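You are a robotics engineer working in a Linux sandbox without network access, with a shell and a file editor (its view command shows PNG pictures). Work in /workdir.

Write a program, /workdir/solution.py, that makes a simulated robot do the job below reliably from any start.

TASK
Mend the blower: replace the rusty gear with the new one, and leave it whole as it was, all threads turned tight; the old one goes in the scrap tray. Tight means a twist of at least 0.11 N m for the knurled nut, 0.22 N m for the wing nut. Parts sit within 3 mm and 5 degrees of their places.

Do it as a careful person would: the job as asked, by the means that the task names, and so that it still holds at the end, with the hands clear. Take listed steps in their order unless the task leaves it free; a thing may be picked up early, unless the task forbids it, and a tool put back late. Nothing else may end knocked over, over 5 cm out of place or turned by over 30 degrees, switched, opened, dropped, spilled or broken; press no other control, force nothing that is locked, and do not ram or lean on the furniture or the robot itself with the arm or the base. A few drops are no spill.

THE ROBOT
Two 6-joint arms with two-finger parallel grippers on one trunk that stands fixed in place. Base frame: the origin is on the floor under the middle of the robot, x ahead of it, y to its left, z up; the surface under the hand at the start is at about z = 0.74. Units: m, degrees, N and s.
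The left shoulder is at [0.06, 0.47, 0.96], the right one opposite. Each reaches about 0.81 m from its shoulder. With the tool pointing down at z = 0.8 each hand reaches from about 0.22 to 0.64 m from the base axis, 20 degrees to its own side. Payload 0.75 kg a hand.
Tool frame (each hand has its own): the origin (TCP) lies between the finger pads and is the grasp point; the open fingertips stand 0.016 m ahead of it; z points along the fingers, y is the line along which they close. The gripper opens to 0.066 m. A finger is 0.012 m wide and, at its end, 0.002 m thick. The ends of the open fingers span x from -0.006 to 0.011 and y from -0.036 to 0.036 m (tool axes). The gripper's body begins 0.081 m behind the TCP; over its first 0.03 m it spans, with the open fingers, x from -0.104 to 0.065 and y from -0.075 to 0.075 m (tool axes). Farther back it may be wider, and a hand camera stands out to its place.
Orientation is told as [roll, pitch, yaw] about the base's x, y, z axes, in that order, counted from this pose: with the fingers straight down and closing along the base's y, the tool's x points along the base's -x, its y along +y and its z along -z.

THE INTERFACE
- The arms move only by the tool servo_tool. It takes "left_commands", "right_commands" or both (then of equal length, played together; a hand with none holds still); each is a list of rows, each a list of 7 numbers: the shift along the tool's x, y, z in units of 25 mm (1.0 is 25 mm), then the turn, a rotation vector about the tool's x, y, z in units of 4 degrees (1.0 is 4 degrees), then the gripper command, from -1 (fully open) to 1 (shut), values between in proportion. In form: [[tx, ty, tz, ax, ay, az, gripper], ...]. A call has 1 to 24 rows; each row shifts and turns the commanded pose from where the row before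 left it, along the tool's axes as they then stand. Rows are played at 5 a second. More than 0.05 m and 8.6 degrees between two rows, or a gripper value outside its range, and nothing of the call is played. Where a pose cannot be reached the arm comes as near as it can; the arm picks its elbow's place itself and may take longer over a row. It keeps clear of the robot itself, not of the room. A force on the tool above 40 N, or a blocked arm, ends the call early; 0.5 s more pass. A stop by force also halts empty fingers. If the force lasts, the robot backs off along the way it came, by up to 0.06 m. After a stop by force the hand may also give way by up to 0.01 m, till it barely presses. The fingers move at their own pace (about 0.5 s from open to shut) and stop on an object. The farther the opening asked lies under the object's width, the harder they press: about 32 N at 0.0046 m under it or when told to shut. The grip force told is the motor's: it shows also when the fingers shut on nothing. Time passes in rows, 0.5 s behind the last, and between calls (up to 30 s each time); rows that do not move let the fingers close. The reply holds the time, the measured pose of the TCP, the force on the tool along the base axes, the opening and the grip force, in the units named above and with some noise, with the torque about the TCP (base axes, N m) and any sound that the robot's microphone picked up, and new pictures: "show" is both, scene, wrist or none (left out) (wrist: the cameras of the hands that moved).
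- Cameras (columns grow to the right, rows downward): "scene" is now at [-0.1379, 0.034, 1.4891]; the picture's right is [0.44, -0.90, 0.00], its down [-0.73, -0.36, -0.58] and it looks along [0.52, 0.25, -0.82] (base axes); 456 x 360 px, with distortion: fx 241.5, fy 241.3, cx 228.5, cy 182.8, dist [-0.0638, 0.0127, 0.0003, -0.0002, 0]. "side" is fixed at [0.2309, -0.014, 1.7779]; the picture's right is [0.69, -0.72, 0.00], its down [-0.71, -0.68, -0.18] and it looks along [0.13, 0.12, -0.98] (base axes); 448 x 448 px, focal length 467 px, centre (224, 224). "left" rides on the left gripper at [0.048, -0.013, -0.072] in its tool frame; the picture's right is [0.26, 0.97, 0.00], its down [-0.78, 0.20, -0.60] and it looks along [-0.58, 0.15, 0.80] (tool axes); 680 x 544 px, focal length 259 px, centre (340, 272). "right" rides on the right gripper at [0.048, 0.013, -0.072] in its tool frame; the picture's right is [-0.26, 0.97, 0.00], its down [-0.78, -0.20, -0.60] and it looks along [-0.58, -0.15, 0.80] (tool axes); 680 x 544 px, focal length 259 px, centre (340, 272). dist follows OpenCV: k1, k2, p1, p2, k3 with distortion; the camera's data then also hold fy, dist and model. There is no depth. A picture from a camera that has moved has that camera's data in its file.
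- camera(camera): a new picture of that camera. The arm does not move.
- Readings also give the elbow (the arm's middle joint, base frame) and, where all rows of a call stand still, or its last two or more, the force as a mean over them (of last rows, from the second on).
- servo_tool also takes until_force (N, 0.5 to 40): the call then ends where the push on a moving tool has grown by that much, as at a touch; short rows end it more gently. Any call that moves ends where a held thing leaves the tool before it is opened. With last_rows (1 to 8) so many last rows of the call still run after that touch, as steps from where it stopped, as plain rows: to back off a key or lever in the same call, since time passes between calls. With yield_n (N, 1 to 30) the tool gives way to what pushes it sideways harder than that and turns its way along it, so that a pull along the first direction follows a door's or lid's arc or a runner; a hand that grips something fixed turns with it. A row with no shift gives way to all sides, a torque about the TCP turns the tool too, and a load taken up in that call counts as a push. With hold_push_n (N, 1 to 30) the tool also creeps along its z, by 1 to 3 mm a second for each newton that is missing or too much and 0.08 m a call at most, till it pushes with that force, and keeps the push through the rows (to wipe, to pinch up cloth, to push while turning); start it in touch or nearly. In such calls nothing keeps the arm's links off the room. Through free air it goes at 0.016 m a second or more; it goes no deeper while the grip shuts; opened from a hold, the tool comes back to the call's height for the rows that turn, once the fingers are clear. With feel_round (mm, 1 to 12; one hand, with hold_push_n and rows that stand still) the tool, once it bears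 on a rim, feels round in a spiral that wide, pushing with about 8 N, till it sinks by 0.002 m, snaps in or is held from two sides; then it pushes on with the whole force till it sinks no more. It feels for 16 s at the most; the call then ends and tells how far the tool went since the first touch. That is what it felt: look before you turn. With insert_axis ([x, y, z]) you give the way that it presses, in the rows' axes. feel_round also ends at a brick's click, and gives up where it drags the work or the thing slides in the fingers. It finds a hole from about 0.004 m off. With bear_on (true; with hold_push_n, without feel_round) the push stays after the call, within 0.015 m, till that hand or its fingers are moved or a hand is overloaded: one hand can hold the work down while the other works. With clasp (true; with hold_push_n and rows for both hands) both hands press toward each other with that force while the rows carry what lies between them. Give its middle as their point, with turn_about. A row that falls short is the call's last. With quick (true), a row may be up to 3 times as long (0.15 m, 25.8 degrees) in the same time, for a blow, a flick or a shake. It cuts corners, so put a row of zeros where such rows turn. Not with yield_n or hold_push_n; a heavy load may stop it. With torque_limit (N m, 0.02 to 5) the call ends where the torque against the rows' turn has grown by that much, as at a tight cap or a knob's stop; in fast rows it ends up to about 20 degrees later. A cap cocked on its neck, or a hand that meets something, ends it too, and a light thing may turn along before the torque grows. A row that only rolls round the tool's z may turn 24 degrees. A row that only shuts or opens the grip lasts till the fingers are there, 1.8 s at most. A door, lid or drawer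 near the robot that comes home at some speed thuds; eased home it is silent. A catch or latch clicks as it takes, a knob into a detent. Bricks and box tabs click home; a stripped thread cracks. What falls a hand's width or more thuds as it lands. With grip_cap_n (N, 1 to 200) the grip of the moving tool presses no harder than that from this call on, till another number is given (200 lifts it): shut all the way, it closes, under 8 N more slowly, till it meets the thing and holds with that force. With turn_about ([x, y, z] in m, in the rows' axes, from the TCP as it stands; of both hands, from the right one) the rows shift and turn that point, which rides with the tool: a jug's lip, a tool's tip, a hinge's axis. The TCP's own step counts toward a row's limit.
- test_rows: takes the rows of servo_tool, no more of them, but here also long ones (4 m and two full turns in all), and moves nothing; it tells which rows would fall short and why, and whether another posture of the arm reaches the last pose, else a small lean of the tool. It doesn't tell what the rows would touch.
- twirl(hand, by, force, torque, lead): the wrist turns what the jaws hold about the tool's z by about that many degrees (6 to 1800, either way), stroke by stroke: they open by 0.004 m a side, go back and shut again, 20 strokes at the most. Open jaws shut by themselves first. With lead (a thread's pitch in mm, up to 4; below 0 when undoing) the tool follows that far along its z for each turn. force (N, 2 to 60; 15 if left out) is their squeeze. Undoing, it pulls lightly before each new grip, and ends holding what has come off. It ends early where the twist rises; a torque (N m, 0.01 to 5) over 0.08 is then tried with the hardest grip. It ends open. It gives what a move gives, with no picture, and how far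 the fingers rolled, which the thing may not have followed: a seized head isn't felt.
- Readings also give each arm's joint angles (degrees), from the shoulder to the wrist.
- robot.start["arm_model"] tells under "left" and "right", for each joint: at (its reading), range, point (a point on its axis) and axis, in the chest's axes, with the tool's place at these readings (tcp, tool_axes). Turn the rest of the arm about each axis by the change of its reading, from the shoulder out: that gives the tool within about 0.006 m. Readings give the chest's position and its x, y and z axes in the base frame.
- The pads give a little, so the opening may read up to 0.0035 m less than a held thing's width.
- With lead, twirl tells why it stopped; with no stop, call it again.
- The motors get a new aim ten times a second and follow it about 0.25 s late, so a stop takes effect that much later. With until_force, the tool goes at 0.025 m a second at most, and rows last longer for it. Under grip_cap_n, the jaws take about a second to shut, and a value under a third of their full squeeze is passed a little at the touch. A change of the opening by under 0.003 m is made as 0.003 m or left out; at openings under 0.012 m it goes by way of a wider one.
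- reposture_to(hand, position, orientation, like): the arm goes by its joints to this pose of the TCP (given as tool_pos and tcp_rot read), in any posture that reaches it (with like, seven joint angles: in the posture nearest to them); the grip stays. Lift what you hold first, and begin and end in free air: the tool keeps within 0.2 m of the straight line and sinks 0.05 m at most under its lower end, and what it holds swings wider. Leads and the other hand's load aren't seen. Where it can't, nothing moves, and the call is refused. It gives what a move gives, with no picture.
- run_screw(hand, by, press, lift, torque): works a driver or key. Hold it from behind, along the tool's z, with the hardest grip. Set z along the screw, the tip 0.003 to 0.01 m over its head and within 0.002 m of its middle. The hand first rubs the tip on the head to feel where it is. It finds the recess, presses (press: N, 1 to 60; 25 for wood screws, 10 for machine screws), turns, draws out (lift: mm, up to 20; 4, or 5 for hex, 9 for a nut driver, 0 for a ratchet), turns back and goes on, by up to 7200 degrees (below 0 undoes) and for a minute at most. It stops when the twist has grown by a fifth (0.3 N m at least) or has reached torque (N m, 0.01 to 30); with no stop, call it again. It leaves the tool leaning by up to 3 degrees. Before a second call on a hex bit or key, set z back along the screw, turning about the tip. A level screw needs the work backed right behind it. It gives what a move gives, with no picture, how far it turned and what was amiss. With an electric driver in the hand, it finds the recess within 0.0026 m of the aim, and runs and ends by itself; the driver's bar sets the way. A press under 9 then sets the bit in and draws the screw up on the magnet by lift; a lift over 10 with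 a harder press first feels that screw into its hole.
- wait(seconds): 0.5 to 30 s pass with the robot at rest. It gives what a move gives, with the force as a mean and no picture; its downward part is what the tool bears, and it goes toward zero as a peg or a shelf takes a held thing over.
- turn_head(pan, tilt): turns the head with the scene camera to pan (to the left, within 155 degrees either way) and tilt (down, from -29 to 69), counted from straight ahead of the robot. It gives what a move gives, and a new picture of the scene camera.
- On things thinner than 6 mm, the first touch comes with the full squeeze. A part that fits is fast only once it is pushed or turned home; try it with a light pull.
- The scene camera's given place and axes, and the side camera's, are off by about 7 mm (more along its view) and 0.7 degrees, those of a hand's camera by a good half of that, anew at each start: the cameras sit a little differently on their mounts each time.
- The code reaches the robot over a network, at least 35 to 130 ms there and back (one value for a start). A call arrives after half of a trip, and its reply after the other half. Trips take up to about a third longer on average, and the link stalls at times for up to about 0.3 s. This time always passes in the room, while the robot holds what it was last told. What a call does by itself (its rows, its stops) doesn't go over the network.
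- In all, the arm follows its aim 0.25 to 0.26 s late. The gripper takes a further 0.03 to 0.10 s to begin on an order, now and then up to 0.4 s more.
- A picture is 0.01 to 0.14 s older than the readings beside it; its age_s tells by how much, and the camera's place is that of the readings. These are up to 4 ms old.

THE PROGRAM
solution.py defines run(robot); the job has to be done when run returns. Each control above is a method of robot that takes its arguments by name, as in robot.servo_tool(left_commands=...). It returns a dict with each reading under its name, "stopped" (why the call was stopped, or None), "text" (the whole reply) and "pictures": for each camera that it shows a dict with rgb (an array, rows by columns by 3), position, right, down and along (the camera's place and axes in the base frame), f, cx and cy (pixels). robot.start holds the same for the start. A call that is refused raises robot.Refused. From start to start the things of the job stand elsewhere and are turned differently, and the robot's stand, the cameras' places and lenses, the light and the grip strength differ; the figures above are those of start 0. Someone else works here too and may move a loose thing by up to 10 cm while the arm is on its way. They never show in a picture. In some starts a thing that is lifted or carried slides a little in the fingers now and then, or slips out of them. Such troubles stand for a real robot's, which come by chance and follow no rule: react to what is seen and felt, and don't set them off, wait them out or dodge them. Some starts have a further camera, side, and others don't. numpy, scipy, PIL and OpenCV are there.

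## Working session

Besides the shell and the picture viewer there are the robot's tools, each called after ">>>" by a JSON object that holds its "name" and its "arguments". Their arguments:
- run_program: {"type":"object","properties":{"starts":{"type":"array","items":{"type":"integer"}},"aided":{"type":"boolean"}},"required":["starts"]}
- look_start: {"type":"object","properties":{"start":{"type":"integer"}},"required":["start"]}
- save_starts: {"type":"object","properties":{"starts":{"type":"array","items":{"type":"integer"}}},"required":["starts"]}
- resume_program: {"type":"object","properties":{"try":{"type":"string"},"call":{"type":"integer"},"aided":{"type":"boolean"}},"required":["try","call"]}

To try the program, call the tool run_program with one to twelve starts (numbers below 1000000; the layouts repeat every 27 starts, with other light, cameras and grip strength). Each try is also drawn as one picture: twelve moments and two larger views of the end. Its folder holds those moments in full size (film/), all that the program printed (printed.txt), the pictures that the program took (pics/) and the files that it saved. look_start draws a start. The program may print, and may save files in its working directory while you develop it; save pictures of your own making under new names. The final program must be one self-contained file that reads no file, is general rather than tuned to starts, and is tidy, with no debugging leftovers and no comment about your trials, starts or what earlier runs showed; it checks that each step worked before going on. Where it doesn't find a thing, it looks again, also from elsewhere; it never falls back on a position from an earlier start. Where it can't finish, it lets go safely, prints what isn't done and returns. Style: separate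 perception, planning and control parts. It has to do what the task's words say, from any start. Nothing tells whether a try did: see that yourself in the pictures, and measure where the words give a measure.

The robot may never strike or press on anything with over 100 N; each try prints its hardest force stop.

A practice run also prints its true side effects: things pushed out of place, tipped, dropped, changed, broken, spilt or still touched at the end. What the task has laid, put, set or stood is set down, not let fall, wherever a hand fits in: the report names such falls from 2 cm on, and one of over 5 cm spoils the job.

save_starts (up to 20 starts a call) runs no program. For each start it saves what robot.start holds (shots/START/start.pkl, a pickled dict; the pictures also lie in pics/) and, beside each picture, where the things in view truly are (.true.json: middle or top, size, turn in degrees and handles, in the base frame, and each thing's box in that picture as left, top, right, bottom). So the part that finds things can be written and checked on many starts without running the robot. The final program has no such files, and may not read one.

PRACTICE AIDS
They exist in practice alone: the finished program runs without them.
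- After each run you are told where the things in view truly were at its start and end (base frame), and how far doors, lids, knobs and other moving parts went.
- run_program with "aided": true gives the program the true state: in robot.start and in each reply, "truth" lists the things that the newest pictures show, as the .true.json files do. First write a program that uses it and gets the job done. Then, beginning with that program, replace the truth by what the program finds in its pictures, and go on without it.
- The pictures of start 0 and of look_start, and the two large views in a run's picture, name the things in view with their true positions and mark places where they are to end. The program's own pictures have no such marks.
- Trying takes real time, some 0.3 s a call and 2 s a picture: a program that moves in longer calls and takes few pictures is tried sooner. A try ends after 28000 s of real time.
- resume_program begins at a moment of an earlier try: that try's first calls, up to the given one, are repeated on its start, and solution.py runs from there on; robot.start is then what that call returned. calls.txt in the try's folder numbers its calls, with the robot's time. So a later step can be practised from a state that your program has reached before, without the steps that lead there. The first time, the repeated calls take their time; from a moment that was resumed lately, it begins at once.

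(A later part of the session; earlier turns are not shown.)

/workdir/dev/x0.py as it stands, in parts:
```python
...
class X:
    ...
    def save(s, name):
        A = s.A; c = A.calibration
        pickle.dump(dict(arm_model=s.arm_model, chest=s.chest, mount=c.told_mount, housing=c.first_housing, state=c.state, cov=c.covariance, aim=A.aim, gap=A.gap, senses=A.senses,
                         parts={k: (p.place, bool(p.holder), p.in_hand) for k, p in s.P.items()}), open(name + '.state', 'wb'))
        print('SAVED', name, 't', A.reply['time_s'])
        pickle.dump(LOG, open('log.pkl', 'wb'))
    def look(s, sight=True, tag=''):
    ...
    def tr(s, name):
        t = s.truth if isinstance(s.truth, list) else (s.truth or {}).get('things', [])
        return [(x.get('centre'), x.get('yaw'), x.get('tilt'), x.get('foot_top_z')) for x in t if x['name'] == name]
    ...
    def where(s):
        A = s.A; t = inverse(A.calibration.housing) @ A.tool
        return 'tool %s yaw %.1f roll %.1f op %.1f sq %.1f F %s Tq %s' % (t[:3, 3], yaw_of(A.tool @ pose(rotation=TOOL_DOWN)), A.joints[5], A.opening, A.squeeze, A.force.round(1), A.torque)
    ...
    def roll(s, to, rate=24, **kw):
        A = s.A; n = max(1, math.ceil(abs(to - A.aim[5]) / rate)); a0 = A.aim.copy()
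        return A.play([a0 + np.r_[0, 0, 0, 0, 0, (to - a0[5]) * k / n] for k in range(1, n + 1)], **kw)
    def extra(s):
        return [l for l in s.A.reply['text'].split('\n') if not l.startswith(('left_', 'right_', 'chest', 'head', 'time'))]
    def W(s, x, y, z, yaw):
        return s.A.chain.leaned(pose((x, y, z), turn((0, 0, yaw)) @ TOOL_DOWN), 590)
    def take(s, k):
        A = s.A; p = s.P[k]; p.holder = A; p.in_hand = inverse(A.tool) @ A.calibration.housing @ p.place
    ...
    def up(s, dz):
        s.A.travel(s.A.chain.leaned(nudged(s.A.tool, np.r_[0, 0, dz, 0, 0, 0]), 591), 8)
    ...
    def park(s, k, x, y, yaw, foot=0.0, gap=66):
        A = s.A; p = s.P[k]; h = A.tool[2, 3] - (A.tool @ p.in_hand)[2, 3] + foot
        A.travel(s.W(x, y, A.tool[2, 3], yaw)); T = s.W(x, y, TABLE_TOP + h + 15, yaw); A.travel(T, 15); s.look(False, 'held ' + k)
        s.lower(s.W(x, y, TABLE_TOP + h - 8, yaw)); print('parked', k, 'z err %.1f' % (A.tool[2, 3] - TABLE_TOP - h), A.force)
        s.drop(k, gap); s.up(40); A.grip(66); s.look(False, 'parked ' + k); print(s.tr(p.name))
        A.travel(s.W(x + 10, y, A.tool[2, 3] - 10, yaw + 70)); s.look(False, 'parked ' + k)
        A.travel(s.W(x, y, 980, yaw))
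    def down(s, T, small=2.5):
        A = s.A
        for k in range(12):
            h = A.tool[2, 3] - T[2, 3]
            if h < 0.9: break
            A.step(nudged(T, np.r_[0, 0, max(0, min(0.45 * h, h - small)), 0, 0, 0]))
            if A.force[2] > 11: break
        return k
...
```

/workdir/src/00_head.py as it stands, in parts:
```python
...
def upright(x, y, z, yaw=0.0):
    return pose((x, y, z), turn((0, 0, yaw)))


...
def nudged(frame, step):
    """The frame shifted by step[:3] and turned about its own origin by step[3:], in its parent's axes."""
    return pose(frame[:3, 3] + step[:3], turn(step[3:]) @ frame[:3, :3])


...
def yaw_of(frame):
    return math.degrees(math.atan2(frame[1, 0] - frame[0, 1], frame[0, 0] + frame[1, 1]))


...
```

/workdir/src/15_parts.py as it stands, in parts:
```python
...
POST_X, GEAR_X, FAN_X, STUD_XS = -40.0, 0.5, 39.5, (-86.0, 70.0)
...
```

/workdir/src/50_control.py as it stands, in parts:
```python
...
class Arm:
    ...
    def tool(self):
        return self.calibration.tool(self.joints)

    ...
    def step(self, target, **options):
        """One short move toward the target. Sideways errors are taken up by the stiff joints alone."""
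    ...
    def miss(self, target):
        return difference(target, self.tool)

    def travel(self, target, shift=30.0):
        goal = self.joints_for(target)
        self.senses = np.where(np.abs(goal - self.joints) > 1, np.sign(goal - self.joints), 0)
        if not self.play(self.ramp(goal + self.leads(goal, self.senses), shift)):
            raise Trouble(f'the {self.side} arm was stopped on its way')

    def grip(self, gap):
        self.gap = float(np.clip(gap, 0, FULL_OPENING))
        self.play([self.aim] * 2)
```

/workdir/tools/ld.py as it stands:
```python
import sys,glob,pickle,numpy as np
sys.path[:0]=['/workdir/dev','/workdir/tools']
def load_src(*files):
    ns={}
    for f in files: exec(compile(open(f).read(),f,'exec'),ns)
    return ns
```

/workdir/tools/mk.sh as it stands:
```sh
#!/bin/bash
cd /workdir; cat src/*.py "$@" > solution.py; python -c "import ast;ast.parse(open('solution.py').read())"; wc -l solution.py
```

>>> {"name": "resume_program", "arguments": {"try": "runs/016_start4", "call": 513, "aided": true}}

```text
start 4: the program ran to its end; ended at 686 s after 102 calls; force stops 0; side effects: fb nut is still touched; picture: runs/029_start4/film.png
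truly, at the start (base frame, m): blower housing middle [0.404, 0.052, 0.81], turned -86.0 degrees; new gear middle [0.505, 0.27, 0.757], turned -135.0 degrees; crank wheel middle [0.399, 0.112, 0.836], turned -86.0 degrees; gear bridge middle [0.402, 0.08, 0.83], turned -86.0 degrees; crank middle [0.361, 0.11, 0.886], turned -176.0 degrees; knurled nut middle [0.399, 0.112, 0.879], turned -86.0 degrees; wing nut middle [0.396, 0.158, 0.846], turned -86.0 degrees; wing nut middle [0.407, 0.003, 0.846], turned -86.0 degrees; rusty gear middle [0.402, 0.072, 0.808], turned -86.0 degrees; tray top [0.409, -0.175, 0.744], turned -80.0 degrees; scrap tray middle [0.409, -0.175, 0.754], turned -80.0 degrees
truly, at the end (base frame, m): blower housing middle [0.404, 0.053, 0.81], turned -86.0 degrees; new gear middle [0.505, 0.27, 0.757], turned -135.0 degrees; crank wheel middle [0.399, 0.113, 0.836], turned -85.0 degrees; gear bridge middle [0.402, 0.081, 0.83], turned -86.0 degrees; crank middle [0.289, 0.404, 0.769], turned -117.0 degrees; knurled nut middle [0.33, 0.258, 0.748], turned 141.0 degrees; wing nut middle [0.414, 0.315, 0.752], turned 150.0 degrees; wing nut middle [0.407, 0.003, 0.852], turned -178.0 degrees; rusty gear middle [0.402, 0.072, 0.808], turned -86.0 degrees; tray top [0.409, -0.175, 0.744], turned -80.0 degrees; scrap tray middle [0.409, -0.175, 0.754], turned -80.0 degrees; blower leaflet middle [0.673, 0.203, 0.873], turned -95.0 degrees
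 0.02] push 0.2
    20 lead 0.75 [ 0.04 -0.02  0.03] [-0.09 -0.73  2.96]
    30 lead 0.39 [ 0.04  0.01 -0.03] [ 0.21 -0.83  3.07]
    40 lead 0.47 [ 0.03 -0.04 -0.02] [ 0.08 -0.52  4.61]
    50 lead 0.53 [0.15 0.21 0.01] [-1.04 -1.31  5.37]
    60 lead 0.83 [-0.18 -0.22 -0.14] [-1.14 -1.81  5.92]
    70 lead 0.59 [-0.15 -0.19 -0.06] [-1.3  -1.61  3.82]
    80 lead 0.40 [ 0.18  0.22 -0.01] [-1.31 -1.41  3.89]
    90 lead 0.61 [ 0.05  0.04 -0.05] [-1.4  -1.22  4.01]
    100 lead 0.45 [ 0.02  0.07 -0.08] [-1.4  -1.31  4.01]
    110 lead 0.59 [ 0.08  0.16 -0.02] [-1.4  -1.41  4.11]
    120 lead 0.60 [-0.07 -0.13 -0.08] [-1.03 -1.7   6.41]
    130 lead 0.53 [-0.07  0.   -0.05] [-1.02 -1.8   6.52]
    140 lead 0.44 [ 0.16  0.18 -0.04] [-0.92 -2.1   6.64]
  view 4  sup 0.91 len 941 [ 0.45 -0.25 -0.32  0.03 -0.16  0.29]
0 [-0.92 -2.1   6.64] [ 0.16  0.18 -0.04] [-1.16 -1.5   5.58] lead [ 0.04 -0.68 -0.55] op 25.9 [([0.407, 0.003, 0.846], 5.0, 0, [0.834, 0.858])]
1 [-1.66 -1.57  5.28] [-0.09 -0.16 -0.06] [-0.78 -0.68  7.66] lead [-0.02 -0.9  -0.74] op 25.9 [([0.407, 0.003, 0.847], -177.0, 0, [0.835, 0.859])]
2 [-2.06 -1.87  6.02] [ 0.21  0.06 -0.01] [-1.09 -0.47  8.72] lead [ 0.02 -0.89 -0.75] op 25.9 [([0.407, 0.003, 0.848], 5.0, 0, [0.836, 0.86])]
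  view 7  sup 0.92 len 956 [-0.21  0.11  0.35 -0.03  0.03 -0.01]
3 [-2.25 -1.59  6.65] [-0.19 -0.11 -0.04] [-1.12  0.06  8.19] lead [-0.01 -0.88 -0.74] op 25.9 [([0.407, 0.003, 0.848], -176.0, 0, [0.836, 0.86])]
4 [-2.41 -1.41  7.69] [-0.12 -0.06  0.  ] [-1.92  0.69  8.35] lead [ 0.07 -0.91 -0.57] op 26.2 [([0.407, 0.003, 0.849], -2.0, 0, [0.837, 0.861])]
5 [-1.9  -1.51  9.62] [ 0.14  0.01 -0.03] [-2.39  0.97  7.1 ] lead [ 0.03 -0.87 -0.3 ] op 25.9 [([0.407, 0.003, 0.849], 179.0, 0, [0.837, 0.861])]
  view 10  sup 0.91 len 912 [ 0.28  0.02 -0.26  0.01 -0.02  0.11]
6 [-2.69 -1.11  7.48] [ 0.24  0.08 -0.02] [-1.72  2.32  6.39] lead [-0.05 -0.87 -0.08] op 25.9 [([0.407, 0.003, 0.85], 9.0, 0, [0.838, 0.862])]
7 [-3.6  -0.19  9.75] [ 0.19  0.22 -0.02] [-1.74  1.37  8.63] lead [ 0.01 -1.03  0.17] op 25.9 [([0.407, 0.003, 0.851], -172.0, 0, [0.839, 0.863])]
8 [-2.26 -0.51 10.72] [-0.08 -0.07 -0.03] [-2.03  2.66  8.27] lead [-0.04 -0.75  0.12] op 26.2 [([0.407, 0.003, 0.851], 3.0, 0, [0.839, 0.863])]
  view 13  sup 0.90 len 899 [ 0.02 -0.07  0.23 -0.01 -0.01  0.03]
9 [-3.58 -0.2  11.18] [-0.05 -0.02 -0.07] [-1.14  2.79 10.64] lead [-0.07 -0.72 -0.51] op 26.2 [([0.407, 0.003, 0.852], -178.0, 0, [0.84, 0.864])]
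SAVED dog t 685.7
```

```bash
cd /workdir; cat runs/029_start4/printed.txt | cut -c1-220
```

```text
parked wing0 z err -5.2 [-5.9  3.7 10.9]
[([0.414, 0.315, 0.752], 150.0, 0, [0.74, 0.764]), ([0.407, 0.003, 0.846], -86.0, 0, [0.834, 0.858])]
  view 3  sup 0.90 len 585 [-1.66 -1.7   0.3   0.1  -0.13 -0.01]
[ 0.2  -0.72  2.84 -0.1   0.02  0.02] push 0.2
    20 lead 0.75 [ 0.04 -0.02  0.03] [-0.09 -0.73  2.96]
    30 lead 0.39 [ 0.04  0.01 -0.03] [ 0.21 -0.83  3.07]
    40 lead 0.47 [ 0.03 -0.04 -0.02] [ 0.08 -0.52  4.61]
    50 lead 0.53 [0.15 0.21 0.01] [-1.04 -1.31  5.37]
    60 lead 0.83 [-0.18 -0.22 -0.14] [-1.14 -1.81  5.92]
    70 lead 0.59 [-0.15 -0.19 -0.06] [-1.3  -1.61  3.82]
    80 lead 0.40 [ 0.18  0.22 -0.01] [-1.31 -1.41  3.89]
    90 lead 0.61 [ 0.05  0.04 -0.05] [-1.4  -1.22  4.01]
    100 lead 0.45 [ 0.02  0.07 -0.08] [-1.4  -1.31  4.01]
    110 lead 0.59 [ 0.08  0.16 -0.02] [-1.4  -1.41  4.11]
    120 lead 0.60 [-0.07 -0.13 -0.08] [-1.03 -1.7   6.41]
    130 lead 0.53 [-0.07  0.   -0.05] [-1.02 -1.8   6.52]
    140 lead 0.44 [ 0.16  0.18 -0.04] [-0.92 -2.1   6.64]
  view 4  sup 0.91 len 941 [ 0.45 -0.25 -0.32  0.03 -0.16  0.29]
0 [-0.92 -2.1   6.64] [ 0.16  0.18 -0.04] [-1.16 -1.5   5.58] lead [ 0.04 -0.68 -0.55] op 25.9 [([0.407, 0.003, 0.846], 5.0, 0, [0.834, 0.858])]
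1 [-1.66 -1.57  5.28] [-0.09 -0.16 -0.06] [-0.78 -0.68  7.66] lead [-0.02 -0.9  -0.74] op 25.9 [([0.407, 0.003, 0.847], -177.0, 0, [0.835, 0.859])]
2 [-2.06 -1.87  6.02] [ 0.21  0.06 -0.01] [-1.09 -0.47  8.72] lead [ 0.02 -0.89 -0.75] op 25.9 [([0.407, 0.003, 0.848], 5.0, 0, [0.836, 0.86])]
  view 7  sup 0.92 len 956 [-0.21  0.11  0.35 -0.03  0.03 -0.01]
3 [-2.25 -1.59  6.65] [-0.19 -0.11 -0.04] [-1.12  0.06  8.19] lead [-0.01 -0.88 -0.74] op 25.9 [([0.407, 0.003, 0.848], -176.0, 0, [0.836, 0.86])]
4 [-2.41 -1.41  7.69] [-0.12 -0.06  0.  ] [-1.92  0.69  8.35] lead [ 0.07 -0.91 -0.57] op 26.2 [([0.407, 0.003, 0.849], -2.0, 0, [0.837, 0.861])]
5 [-1.9  -1.51  9.62] [ 0.14  0.01 -0.03] [-2.39  0.97  7.1 ] lead [ 0.03 -0.87 -0.3 ] op 25.9 [([0.407, 0.003, 0.849], 179.0, 0, [0.837, 0.861])]
  view 10  sup 0.91 len 912 [ 0.28  0.02 -0.26  0.01 -0.02  0.11]
6 [-2.69 -1.11  7.48] [ 0.24  0.08 -0.02] [-1.72  2.32  6.39] lead [-0.05 -0.87 -0.08] op 25.9 [([0.407, 0.003, 0.85], 9.0, 0, [0.838, 0.862])]
7 [-3.6  -0.19  9.75] [ 0.19  0.22 -0.02] [-1.74  1.37  8.63] lead [ 0.01 -1.03  0.17] op 25.9 [([0.407, 0.003, 0.851], -172.0, 0, [0.839, 0.863])]
8 [-2.26 -0.51 10.72] [-0.08 -0.07 -0.03] [-2.03  2.66  8.27] lead [-0.04 -0.75  0.12] op 26.2 [([0.407, 0.003, 0.851], 3.0, 0, [0.839, 0.863])]
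  view 13  sup 0.90 len 899 [ 0.02 -0.07  0.23 -0.01 -0.01  0.03]
9 [-3.58 -0.2  11.18] [-0.05 -0.02 -0.07] [-1.14  2.79 10.64] lead [-0.07 -0.72 -0.51] op 26.2 [([0.407, 0.003, 0.852], -178.0, 0, [0.84, 0.864])]
SAVED dog t 685.7
```

```bash
cd /workdir; tail -3 runs/029_start4/calls.txt | cut -c1-150; cat > dev/x4.py <<'EOF'
def run(robot):
    x = X(robot, '/workdir/runs/029_start4/dog.state'); A = x.A
    def wn(k): return [t for t in x.tr('wing nut') if (t[0][1] > 0.08) == (k == 0)]
    sx = STUD_XS[1]; hy = yaw_of(A.calibration.housing); A.grip(32)
    for k in range(5):
        x.up(50); A.travel(x.T(sx, 0, 175, hy - 90)); A.travel(x.T(sx, 0, 150, hy - 90), 8); x.look()
        T = x.T(sx, 0, 119 + 0.6 * k, hy - 90); x.down(T); print(A.miss(T), A.joints[5]); A.grip(0); x.roll(A.aim[5] + 180)
        x.look(False); print(k, x.where(), wn(1)); T0 = A.tool
        for j in range(3):
            A.step(nudged(T0, np.r_[0, 0, 4, 0, 0, 0])); print('   pull %.1f' % (A.tool[2, 3] - T0[2, 3]), A.force, A.moments)
            if A.force[2] < -12: break
        if A.tool[2, 3] - T0[2, 3] > 3 and A.force[2] > -10: break
        A.step(T0); A.grip(32)
    x.P['wing1'].place = upright(sx, 0, 94 + 8 + 4, 90); x.take('wing1'); x.look(tag='held'); x.up(15); x.look(tag='held'); print(wn(1))
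    x.up(60); x.park('wing1', 420, 370, -40, gap=40)
    x.P['wing0'].place = None; x.P['wing1'].place = None
    for sx in STUD_XS:
        for yaw in (-40, 30, -110):
            A.travel(x.T(sx * 0.8, 0, 175, yaw)); x.look(tag='bridge')
    x.save('j')
EOF
tools/mk.sh dev/x0.py dev/x4.py
```

```text
613 684.5 s servo_tool
614 685.7 s servo_tool
615 685.8 s camera
1006 solution.py
```

>>> {"name": "resume_program", "arguments": {"try": "runs/029_start4", "call": 615, "aided": true}}

```text
start 4: the program ran to its end; ended at 787 s after 77 calls; force stops 0; side effects: none; picture: runs/030_start4/film.png
truly, at the start (base frame, m): blower housing middle [0.404, 0.052, 0.81], turned -86.0 degrees; new gear middle [0.505, 0.27, 0.757], turned -135.0 degrees; crank wheel middle [0.399, 0.112, 0.836], turned -86.0 degrees; gear bridge middle [0.402, 0.08, 0.83], turned -86.0 degrees; crank middle [0.361, 0.11, 0.886], turned -176.0 degrees; knurled nut middle [0.399, 0.112, 0.879], turned -86.0 degrees; wing nut middle [0.396, 0.158, 0.846], turned -86.0 degrees; wing nut middle [0.407, 0.003, 0.846], turned -86.0 degrees; rusty gear middle [0.402, 0.072, 0.808], turned -86.0 degrees; tray top [0.409, -0.175, 0.744], turned -80.0 degrees; scrap tray middle [0.409, -0.175, 0.754], turned -80.0 degrees
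truly, at the end (base frame, m): blower housing middle [0.404, 0.053, 0.81], turned -86.0 degrees; new gear middle [0.505, 0.27, 0.757], turned -135.0 degrees; crank wheel middle [0.399, 0.113, 0.836], turned -85.0 degrees; gear bridge middle [0.402, 0.081, 0.83], turned -86.0 degrees; crank middle [0.289, 0.404, 0.769], turned -117.0 degrees; knurled nut middle [0.33, 0.258, 0.748], turned 141.0 degrees; wing nut middle [0.414, 0.315, 0.752], turned 150.0 degrees; wing nut middle [0.417, 0.382, 0.752], turned -56.0 degrees; rusty gear middle [0.402, 0.072, 0.808], turned -86.0 degrees; tray top [0.409, -0.175, 0.744], turned -80.0 degrees; scrap tray middle [0.409, -0.175, 0.754], turned -80.0 degrees; blower leaflet middle [0.673, 0.203, 0.873], turned -95.0 degrees
  view 0  sup 0.83 len 440 [ 0.43  0.04  0.16 -0.11  0.11  0.14]
[ 0.29 -0.45 -0.57  0.05 -0.02 -0.17] -124.68500446688633
0 tool [ 69.14   0.14 120.61] yaw 2.5 roll 54.6 op 16.4 sq 33.2 F [-11.9  17.1   0.1] Tq [-0.16 -0.06 -0.03] [([0.407, 0.003, 0.852], -3.0, 0, [0.84, 0.865])]
   pull -0.1 [ 1.3 -2.8 -8.4] [0.33 5.17 2.45]
   pull 0.1 [  4.4  -8.  -11. ] [0.62 7.27 3.09]
   pull 2.5 [ -0.1  -0.5 -12.8] [0.22 7.48 3.83]
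  view 2  sup 0.81 len 421 [-0.33  0.11  0.05  0.    0.01 -0.08]
[ 0.25  0.11 -0.88  0.48  0.2  -0.38] -124.44674601359583
1 tool [ 69.46   0.77 119.9 ] yaw 2.3 roll 54.4 op 16.8 sq 33.3 F [-13.3  19.    0. ] Tq [-0.06 -0.24 -0.08] [([0.407, 0.003, 0.853], 170.0, 0, [0.841, 0.865])]
   pull -0.1 [ 17.5 -24.4  -1.7] [-0.04  3.85 -0.23]
   pull -0.0 [  6.3  -8.8 -10. ] [-0.01  6.84  2.74]
   pull 0.5 [  4.8  -4.7 -12.8] [-0.68  8.07  3.68]
  view 4  sup 0.83 len 399 [-0.07 -0.56  0.6   0.01 -0.01 -0.02]
[ 0.17  0.42 -0.74  0.2   0.09 -0.32] -124.45270881963029
2 tool [ 69.68  -0.18 121.65] yaw 2.4 roll 54.6 op 16.4 sq 33.3 F [  8.1 -10.3  12.7] Tq [0.39 0.31 0.  ] [([0.407, 0.003, 0.854], -13.0, 0, [0.841, 0.866])]
   pull -0.2 [ 6.4 -7.1 -6.2] [-0.64  4.52  1.64]
   pull 4.6 [ 7.  -9.2 -3.9] [-0.21  3.43  0.94]
   pull 4.9 [ 6.7 -8.  -3.8] [-0.47  3.26  0.93]
  view 6 held sup 0.91 len 1147 [-0.12  0.59  0.38  0.01 -0.18  0.14]
  view 7 held sup 0.92 len 1197 [ 0.08 -0.04  0.01  0.01 -0.02  0.07]
[([0.404, 0.006, 0.86], -13.0, 1, [0.848, 0.873])]
parked wing1 z err 1.5 [-4.6  0.3 14.7]
[([0.414, 0.315, 0.752], 150.0, 0, [0.74, 0.764]), ([0.417, 0.382, 0.752], -56.0, 0, [0.74, 0.764])]
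  view 11 bridge sup 0.96 len 1296 [-0.33  0.03  0.45 -0.02  0.01 -0.05]
  view 12 bridge sup 0.90 len 659 [ 0.04  0.61  0.28 -0.03  0.07 -0.09]
  view 13 bridge sup 0.92 len 1231 [-0.17  0.07  0.09 -0.   -0.03  0.02]
  view 14 bridge sup 0.86 len 708 [-0.26  0.44  0.47 -0.09 -0.08  0.11]
  view 15 bridge sup 0.94 len 1364 [ 0.23  0.04  0.39 -0.05 -0.05  0.17]
  view 16 bridge sup 0.96 len 804 [ 0.37  0.04 -0.25  0.07 -0.11  0.28]
SAVED j t 786.5
```

```bash
cd /workdir; cat runs/030_start4/printed.txt | cut -c1-220; tail -1 runs/030_start4/calls.txt
```

```text
  view 0  sup 0.83 len 440 [ 0.43  0.04  0.16 -0.11  0.11  0.14]
[ 0.29 -0.45 -0.57  0.05 -0.02 -0.17] -124.68500446688633
0 tool [ 69.14   0.14 120.61] yaw 2.5 roll 54.6 op 16.4 sq 33.2 F [-11.9  17.1   0.1] Tq [-0.16 -0.06 -0.03] [([0.407, 0.003, 0.852], -3.0, 0, [0.84, 0.865])]
   pull -0.1 [ 1.3 -2.8 -8.4] [0.33 5.17 2.45]
   pull 0.1 [  4.4  -8.  -11. ] [0.62 7.27 3.09]
   pull 2.5 [ -0.1  -0.5 -12.8] [0.22 7.48 3.83]
  view 2  sup 0.81 len 421 [-0.33  0.11  0.05  0.    0.01 -0.08]
[ 0.25  0.11 -0.88  0.48  0.2  -0.38] -124.44674601359583
1 tool [ 69.46   0.77 119.9 ] yaw 2.3 roll 54.4 op 16.8 sq 33.3 F [-13.3  19.    0. ] Tq [-0.06 -0.24 -0.08] [([0.407, 0.003, 0.853], 170.0, 0, [0.841, 0.865])]
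   pull -0.1 [ 17.5 -24.4  -1.7] [-0.04  3.85 -0.23]
   pull -0.0 [  6.3  -8.8 -10. ] [-0.01  6.84  2.74]
   pull 0.5 [  4.8  -4.7 -12.8] [-0.68  8.07  3.68]
  view 4  sup 0.83 len 399 [-0.07 -0.56  0.6   0.01 -0.01 -0.02]
[ 0.17  0.42 -0.74  0.2   0.09 -0.32] -124.45270881963029
2 tool [ 69.68  -0.18 121.65] yaw 2.4 roll 54.6 op 16.4 sq 33.3 F [  8.1 -10.3  12.7] Tq [0.39 0.31 0.  ] [([0.407, 0.003, 0.854], -13.0, 0, [0.841, 0.866])]
   pull -0.2 [ 6.4 -7.1 -6.2] [-0.64  4.52  1.64]
   pull 4.6 [ 7.  -9.2 -3.9] [-0.21  3.43  0.94]
   pull 4.9 [ 6.7 -8.  -3.8] [-0.47  3.26  0.93]
  view 6 held sup 0.91 len 1147 [-0.12  0.59  0.38  0.01 -0.18  0.14]
  view 7 held sup 0.92 len 1197 [ 0.08 -0.04  0.01  0.01 -0.02  0.07]
[([0.404, 0.006, 0.86], -13.0, 1, [0.848, 0.873])]
parked wing1 z err 1.5 [-4.6  0.3 14.7]
[([0.414, 0.315, 0.752], 150.0, 0, [0.74, 0.764]), ([0.417, 0.382, 0.752], -56.0, 0, [0.74, 0.764])]
  view 11 bridge sup 0.96 len 1296 [-0.33  0.03  0.45 -0.02  0.01 -0.05]
  view 12 bridge sup 0.90 len 659 [ 0.04  0.61  0.28 -0.03  0.07 -0.09]
  view 13 bridge sup 0.92 len 1231 [-0.17  0.07  0.09 -0.   -0.03  0.02]
  view 14 bridge sup 0.86 len 708 [-0.26  0.44  0.47 -0.09 -0.08  0.11]
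  view 15 bridge sup 0.94 len 1364 [ 0.23  0.04  0.39 -0.05 -0.05  0.17]
  view 16 bridge sup 0.96 len 804 [ 0.37  0.04 -0.25  0.07 -0.11  0.28]
SAVED j t 786.5
692 786.5 s camera
```

```bash
cd /workdir; python tools/show.py runs/030_start4 11 13 14 16 raw bridge wheel old cols=2 sc=800
```

```text
(no output)
```

View /workdir/out/a.png

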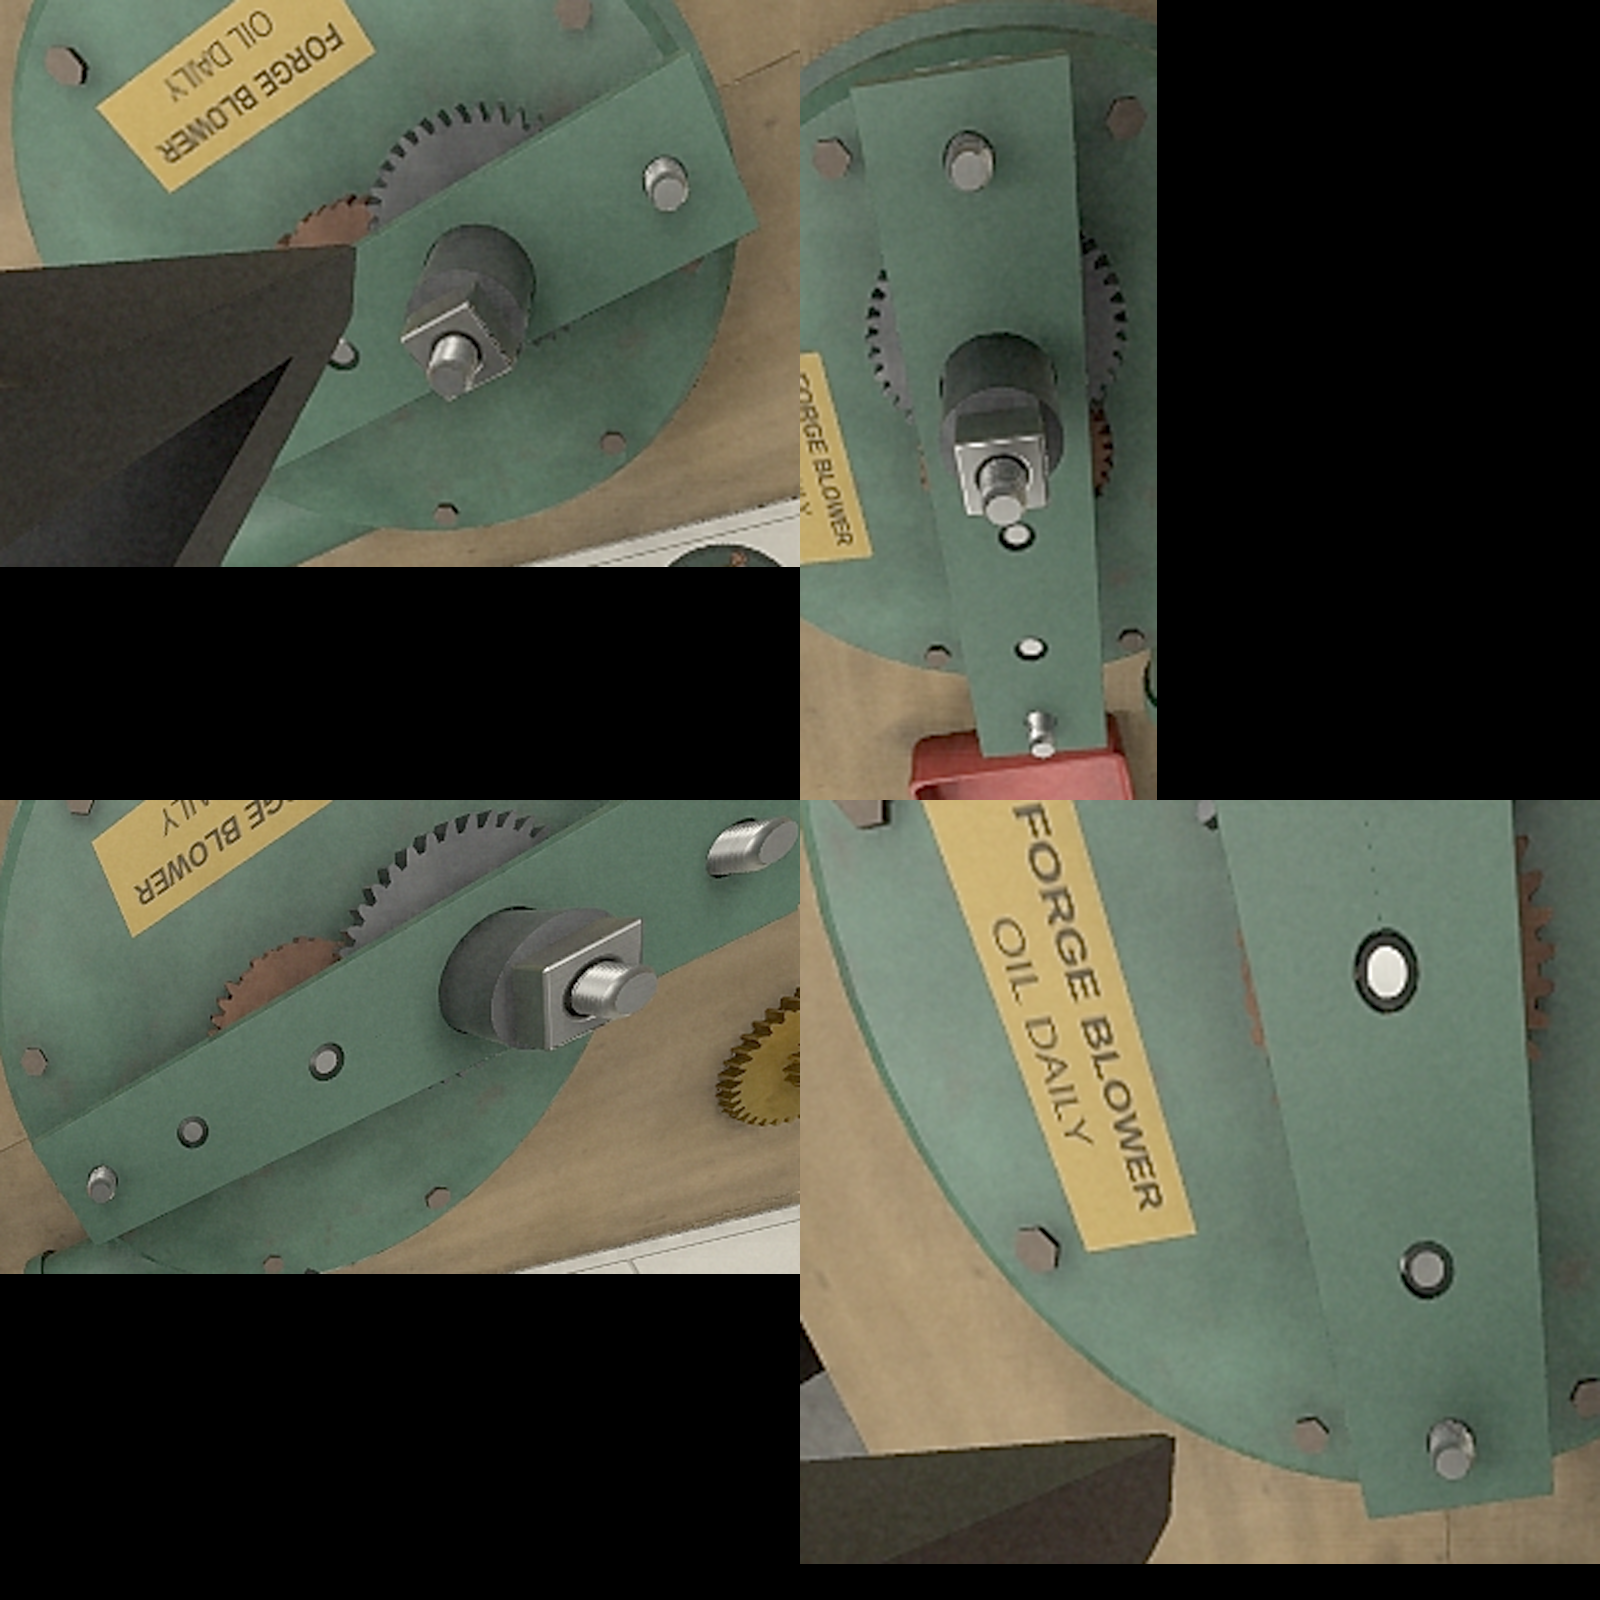

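```bash
cd /workdir; cat > dev/x4.py <<'EOF'
def run(robot):
    x = X(robot, '/workdir/runs/030_start4/j.state'); A = x.A
    hy = yaw_of(A.calibration.housing); A.grip(66)
    def rise(T, h, d=4):
        for k in range(1, 60):
            t = nudged(T, np.r_[0, 0, min(h, A.tool[2, 3] - T[2, 3] + d), 0, 0, 0]); A.step(t)
            print('   up %.1f' % (A.tool[2, 3] - T[2, 3]), A.miss(t)[:2], A.moments, x.extra()[1:])
            if A.tool[2, 3] - T[2, 3] > h - 2: break
    for key, px, z, h, spot, gap in (('bridge', -8, 103, 62, (400, 500, 0), 60), ('wheel', POST_X, 128, 84, (330, 610, -10), 40), ('old', GEAR_X, 88, 46, (510, 410, -30), 40)):
        A.grip(gap); A.travel(x.T(px, 0, 200, hy)); A.travel(x.T(px, 0, z + 35, hy), 8); x.look(tag='over ' + key)
        T = x.T(px, 0, z, hy); x.down(T); print(A.miss(T)); A.grip(0); print(key, x.where()); x.take(key); x.look(tag='held ' + key)
        rise(T, h); x.look(tag='held ' + key); print(x.tr(x.P[key].name))
        x.up(40); x.park(key, *spot, gap=gap); A.grip(66)
        for yaw, dx in ((-40, -30), (30, 20), (-110, 0), (90, 0)):
            A.travel(x.T(dx, 0, 175 if key == 'bridge' else 165, yaw)); x.look(tag='after ' + key)
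        x.save(key)
    for yaw, dx, z in ((-40, 30, 120), (-100, 30, 110), (40, 0, 125)):
        A.travel(x.T(dx, -50, 170, yaw)); A.travel(x.T(dx, -50, z, yaw)); x.look(tag='bare'); A.travel(x.T(dx, -50, 170, yaw))
    A.travel(x.W(505, 270, 950, -30))
    for yaw in (-30, 60, -120):
        A.travel(x.W(505, 270, 810, yaw)); x.look(False, tag='new'); print(x.tr('new gear'))
    A.travel(x.W(505, 270, 950, -30)); x.save('k')
EOF
tools/mk.sh dev/x0.py dev/x4.py
```

```text
1008 solution.py
```

>>> {"name": "resume_program", "arguments": {"try": "runs/030_start4", "call": 692, "aided": true}}

```text
start 4: the program ran to its end; ended at 1021 s after 181 calls; force stops 0; side effects: none; picture: runs/031_start4/film.png
truly, at the start (base frame, m): blower housing middle [0.404, 0.052, 0.81], turned -86.0 degrees; new gear middle [0.505, 0.27, 0.757], turned -135.0 degrees; crank wheel middle [0.399, 0.112, 0.836], turned -86.0 degrees; gear bridge middle [0.402, 0.08, 0.83], turned -86.0 degrees; crank middle [0.361, 0.11, 0.886], turned -176.0 degrees; knurled nut middle [0.399, 0.112, 0.879], turned -86.0 degrees; wing nut middle [0.396, 0.158, 0.846], turned -86.0 degrees; wing nut middle [0.407, 0.003, 0.846], turned -86.0 degrees; rusty gear middle [0.402, 0.072, 0.808], turned -86.0 degrees; tray top [0.409, -0.175, 0.744], turned -80.0 degrees; scrap tray middle [0.409, -0.175, 0.754], turned -80.0 degrees
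truly, at the end (base frame, m): blower housing middle [0.403, 0.053, 0.81], turned -86.0 degrees; new gear middle [0.505, 0.27, 0.757], turned -135.0 degrees; crank wheel middle [0.319, 0.619, 0.774], turned -8.0 degrees; gear bridge middle [0.391, 0.51, 0.744], turned 1.0 degrees; crank middle [0.289, 0.404, 0.769], turned -117.0 degrees; knurled nut middle [0.33, 0.258, 0.748], turned 141.0 degrees; wing nut middle [0.414, 0.315, 0.752], turned 150.0 degrees; wing nut middle [0.417, 0.382, 0.752], turned -56.0 degrees; rusty gear middle [0.496, 0.435, 0.756], turned 122.0 degrees; tray top [0.409, -0.175, 0.744], turned -80.0 degrees; blower leaflet middle [0.673, 0.203, 0.873], turned -95.0 degrees; scrap tray middle [0.409, -0.175, 0.754], turned -80.0 degrees
 [-0.1   5.32  2.96] []
   up 80.8 [-0.98 -0.71] [-0.64  5.18  2.8 ] []
   up 84.4 [0.41 0.45] [-0.28  4.61  2.57] []
  view 12 held wheel sup 0.92 len 1151 [-0.98  0.04  0.37 -0.   -0.17  0.15]
[([0.4, 0.113, 0.921], -85.0, 1, [0.887, 0.955])]
parked wheel z err 2.1 [-5.6 -1.5 21.2]
[([0.319, 0.619, 0.774], -8.0, 0, [0.74, 0.808])]
  view 16 after wheel sup 0.92 len 1420 [ 0.28  0.31  0.21 -0.05  0.03  0.02]
  view 17 after wheel sup 0.90 len 1454 [ 0.03 -0.04 -0.02  0.01  0.01  0.02]
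  view 18 after wheel sup 0.92 len 1186 [-0.23 -0.04  0.11  0.03 -0.1   0.15]
  view 19 after wheel sup 0.89 len 1265 [-0.1   0.35  0.43 -0.05 -0.   -0.  ]
SAVED wheel t 923.6
  view 20 over old sup 0.95 len 1153 [ 0.5  -0.04 -0.16  0.04  0.08  0.03]
[-0.09  0.16 -0.67  0.07  0.27  0.22]
old tool [ 0.69  0.02 87.93] yaw -87.1 roll -38.9 op 15.0 sq 33.2 F [-2.2  3.8  5.9] Tq [-0.13 -0.1  -0.01]
  view 21 held old sup 0.85 len 1027 [ 0.54 -0.24 -0.13  0.03  0.08 -0.01]
   up 0.3 [0.59 0.26] [0.14 5.7  1.92] []
   up 1.6 [0.63 0.38] [-0.03  6.29  1.13] []
   up 4.0 [0.65 0.37] [0.32 6.46 1.05] []
   up 8.2 [0.59 0.27] [0.68 7.39 1.73] []
   up 12.4 [0.94 0.48] [0.66 7.42 1.81] []
   up 16.5 [0.8  0.39] [1.03 7.33 2.15] []
   up 21.7 [1.08 0.4 ] [0.86 7.63 2.21] []
   up 24.5 [0.83 0.13] [1.35 6.92 2.03] []
   up 30.3 [ 0.55 -1.23] [1.15 6.14 1.54] []
   up 33.4 [ 0.68 -1.74] [0.63 5.19 1.38] []
   up 36.4 [ 0.54 -1.74] [0.17 5.11 1.65] []
   up 39.4 [ 0.6  -2.55] [0.5  4.04 1.9 ] []
   up 43.6 [-0.44 -1.06] [-0.04  4.26  1.9 ] []
   up 45.3 [-0.1  -0.68] [-0.08  4.35  2.25] []
  view 22 held old sup 0.93 len 1097 [-0.36 -0.02  0.36 -0.01 -0.04  0.07]
[([0.403, 0.073, 0.854], -85.0, 5, [0.835, 0.873])]
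parked old z err 9.6 [ 1.9  2.1 11.9]
[([0.496, 0.435, 0.756], 122.0, 127, [0.721, 0.791])]
  view 26 after old sup 0.91 len 1380 [-0.43 -0.11  0.04 -0.01 -0.04  0.02]
  view 27 after old sup 0.91 len 1463 [-0.01  0.52  0.19 -0.04 -0.02  0.02]
  view 28 after old sup 0.93 len 1201 [ 0.02 -0.15  0.28  0.05 -0.08  0.18]
  view 29 after old sup 0.87 len 1243 [-0.17  0.41  0.2  -0.03  0.08 -0.1 ]
SAVED old t 985.6
  view 30 bare sup 0.89 len 1729 [ 0.53 -0.63  0.51  0.07  0.02  0.04]
  view 31 bare sup 0.97 len 1153 [ 0.43 -0.78 -0.01  0.11  0.06  0.04]
  view 32 bare sup 0.89 len 1548 [0.37 0.3  0.7  0.   0.07 0.02]
[([0.505, 0.27, 0.757], -135.0, 0, [0.74, 0.773])]
[([0.505, 0.27, 0.757], -135.0, 0, [0.74, 0.773])]
[([0.505, 0.27, 0.757], -135.0, 0, [0.74, 0.773])]
SAVED k t 1021.4
```

```bash
cd /workdir; cat runs/031_start4/printed.txt | cut -c1-200; tail -1 runs/031_start4/calls.txt
```

```text
  view 0 over bridge sup 0.94 len 930 [ 0.3  -0.03  0.01  0.01  0.11 -0.11]
[ 0.29 -0.22 -0.81  0.09  0.09  0.02]
bridge tool [ -8.52  -0.01 102.33] yaw -87.0 roll -39.5 op 37.4 sq 32.8 F [ 4.4 -6.2  9.8] Tq [0.27 0.24 0.05]
  view 1 held bridge sup 0.90 len 793 [ 0.62  0.01  0.06 -0.03  0.08 -0.06]
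   up 1.6 [ 0.81 -0.92] [0.11 4.8  1.96] []
   up 2.8 [ 1.06 -0.82] [-0.37  5.39  1.81] []
   up 3.4 [ 1.07 -0.72] [0.47 6.34 2.88] []
   up 4.6 [ 1.09 -0.71] [0.12 7.34 2.88] []
   up 9.5 [ 1.05 -0.9 ] [0.34 6.06 2.55] []
   up 13.6 [ 0.29 -0.94] [0.32 5.43 2.16] []
   up 16.2 [ 0.74 -0.71] [-0.17  5.69  2.9 ] []
   up 20.2 [ 0.8 -0.7] [-0.65  5.55  2.97] []
   up 23.9 [0.43 0.38] [-0.13  5.2   2.91] []
   up 28.3 [-0.04 -0.5 ] [0.24 5.28 2.71] []
   up 32.3 [-0.19 -0.49] [-0.06  5.34  2.75] []
   up 36.7 [-0.43 -0.71] [-0.27  5.2   2.73] []
   up 40.6 [-0.16  0.08] [-0.43  5.34  2.78] []
   up 45.9 [-0.31  0.56] [-0.09  4.84  1.83] []
   up 48.8 [ 0.04 -0.02] [-0.32  5.3   2.77] []
   up 52.2 [ 0.5  -0.32] [0.   5.18 2.67] []
   up 56.4 [0.56 0.27] [-0.24  5.51  3.02] []
   up 61.5 [0.07 0.35] [0.02 5.27 2.45] []
  view 2 held bridge sup 0.95 len 818 [-0.45 -0.05  0.37 -0.   -0.08  0.08]
[([0.402, 0.081, 0.893], -85.0, 1, [0.887, 0.898])]
parked bridge z err 3.1 [-2.9 -2.8 14.3]
[([0.391, 0.51, 0.744], 1.0, 0, [0.74, 0.748])]
  view 6 after bridge sup 0.91 len 1376 [-0.36  0.16  0.1  -0.04 -0.03  0.02]
  view 7 after bridge sup 0.91 len 1427 [ 0.19  0.32  0.08 -0.07  0.04  0.  ]
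  view 8 after bridge sup 0.89 len 1138 [-0.09 -0.28  0.08  0.04 -0.09  0.12]
  view 9 after bridge sup 0.88 len 1202 [ 0.2   0.    0.01  0.01  0.05 -0.  ]
SAVED bridge t 851.0
  view 10 over wheel sup 0.89 len 1226 [ 0.53 -0.11  0.17 -0.01  0.05  0.01]
[ 0.38 -0.09 -0.15  0.21  0.15 -0.16]
wheel tool [-40.21  -0.04 127.76] yaw -86.8 roll -41.4 op 23.4 sq 32.9 F [ 3.5 -3.9  8.4] Tq [ 0.19  0.28 -0.04]
  view 11 held wheel sup 0.89 len 1233 [ 0.55  0.14 -0.27 -0.01  0.06 -0.01]
   up 0.6 [0.74 0.05] [0.02 5.56 2.54] []
   up 3.8 [ 0.64 -0.01] [0.01 4.86 2.58] []
   up 5.6 [0.38 0.12] [0.58 5.51 1.98] []
   up 8.6 [ 0.39 -0.09] [0.26 5.58 1.51] []
   up 10.8 [0.72 0.02] [0.24 7.09 2.75] []
   up 15.9 [0.79 0.13] [0.47 6.56 2.83] []
   up 20.6 [0.76 0.05] [0.72 5.57 2.51] []
   up 24.1 [ 0.41 -0.03] [1.05 5.74 2.67] []
   up 27.4 [ 0.55 -0.22] [1.32 6.03 2.82] []
   up 32.6 [ 0.29 -0.13] [0.64 5.15 1.73] []
   up 35.0 [ 0.53 -0.2 ] [1.08 5.36 2.74] []
   up 40.7 [ 0.28 -0.19] [1.07 4.88 1.35] []
   up 43.2 [ 0.29 -0.28] [1.04 5.2  2.85] []
   up 46.8 [ 0.15 -0.38] [0.74 6.12 3.28] []
   up 51.1 [ 0.33 -0.08] [0.84 5.05 2.85] []
   up 55.8 [ 0.38 -0.38] [1.27 5.48 2.93] []
   up 59.1 [ 0.29 -0.17] [0.9  5.55 3.11] []
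   up 62.8 [ 0.12 -0.46] [0.63 5.53 3.18] []
   up 67.3 [-0.02 -0.16] [0.91 5.31 3.03] []
   up 71.8 [-0.1  -0.38] [0.82 5.16 2.06] []
   up 77.2 [-1.01 -0.11] [-0.1   5.32  2.96] []
   up 80.8 [-0.98 -0.71] [-0.64  5.18  2.8 ] []
   up 84.4 [0.41 0.45] [-0.28  4.61  2.57] []
  view 12 held wheel sup 0.92 len 1151 [-0.98  0.04  0.37 -0.   -0.17  0.15]
[([0.4, 0.113, 0.921], -85.0, 1, [0.887, 0.955])]
parked wheel z err 2.1 [-5.6 -1.5 21.2]
[([0.319, 0.619, 0.774], -8.0, 0, [0.74, 0.808])]
  view 16 after wheel sup 0.92 len 1420 [ 0.28  0.31  0.21 -0.05  0.03  0.02]
  view 17 after wheel sup 0.90 len 1454 [ 0.03 -0.04 -0.02  0.01  0.01  0.02]
  view 18 after wheel sup 0.92 len 1186 [-0.23 -0.04  0.11  0.03 -0.1   0.15]
  view 19 after wheel sup 0.89 len 1265 [-0.1   0.35  0.43 -0.05 -0.   -0.  ]
SAVED wheel t 923.6
  view 20 over old sup 0.95 len 1153 [ 0.5  -0.04 -0.16  0.04  0.08  0.03]
[-0.09  0.16 -0.67  0.07  0.27  0.22]
old tool [ 0.69  0.02 87.93] yaw -87.1 roll -38.9 op 15.0 sq 33.2 F [-2.2  3.8  5.9] Tq [-0.13 -0.1  -0.01]
  view 21 held old sup 0.85 len 1027 [ 0.54 -0.24 -0.13  0.03  0.08 -0.01]
   up 0.3 [0.59 0.26] [0.14 5.7  1.92] []
   up 1.6 [0.63 0.38] [-0.03  6.29  1.13] []
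   up 4.0 [0.65 0.37] [0.32 6.46 1.05] []
   up 8.2 [0.59 0.27] [0.68 7.39 1.73] []
   up 12.4 [0.94 0.48] [0.66 7.42 1.81] []
   up 16.5 [0.8  0.39] [1.03 7.33 2.15] []
   up 21.7 [1.08 0.4 ] [0.86 7.63 2.21] []
   up 24.5 [0.83 0.13] [1.35 6.92 2.03] []
   up 30.3 [ 0.55 -1.23] [1.15 6.14 1.54] []
   up 33.4 [ 0.68 -1.74] [0.63 5.19 1.38] []
   up 36.4 [ 0.54 -1.74] [0.17 5.11 1.65] []
   up 39.4 [ 0.6  -2.55] [0.5  4.04 1.9 ] []
   up 43.6 [-0.44 -1.06] [-0.04  4.26  1.9 ] []
   up 45.3 [-0.1  -0.68] [-0.08  4.35  2.25] []
  view 22 held old sup 0.93 len 1097 [-0.36 -0.02  0.36 -0.01 -0.04  0.07]
[([0.403, 0.073, 0.854], -85.0, 5, [0.835, 0.873])]
parked old z err 9.6 [ 1.9  2.1 11.9]
[([0.496, 0.435, 0.756], 122.0, 127, [0.721, 0.791])]
  view 26 after old sup 0.91 len 1380 [-0.43 -0.11  0.04 -0.01 -0.04  0.02]
  view 27 after old sup 0.91 len 1463 [-0.01  0.52  0.19 -0.04 -0.02  0.02]
  view 28 after old sup 0.93 len 1201 [ 0.02 -0.15  0.28  0.05 -0.08  0.18]
  view 29 after old sup 0.87 len 1243 [-0.17  0.41  0.2  -0.03  0.08 -0.1 ]
SAVED old t 985.6
  view 30 bare sup 0.89 len 1729 [ 0.53 -0.63  0.51  0.07  0.02  0.04]
  view 31 bare sup 0.97 len 1153 [ 0.43 -0.78 -0.01  0.11  0.06  0.04]
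  view 32 bare sup 0.89 len 1548 [0.37 0.3  0.7  0.   0.07 0.02]
[([0.505, 0.27, 0.757], -135.0, 0, [0.74, 0.773])]
[([0.505, 0.27, 0.757], -135.0, 0, [0.74, 0.773])]
[([0.505, 0.27, 0.757], -135.0, 0, [0.74, 0.773])]
SAVED k t 1021.4
873 1021.4 s servo_tool
```

```bash
cd /workdir; python tools/show.py runs/031_start4 6 8 16 18 20 21 22 23 24 raw box=80,60,600,500 cols=3 sc=620; cp out/a.png out/b.png;  python tools/show.py runs/031_start4 30 31 32 33 34 35 raw box=60,40,620,520 cols=3 sc=620
```

```text
(no output)
```

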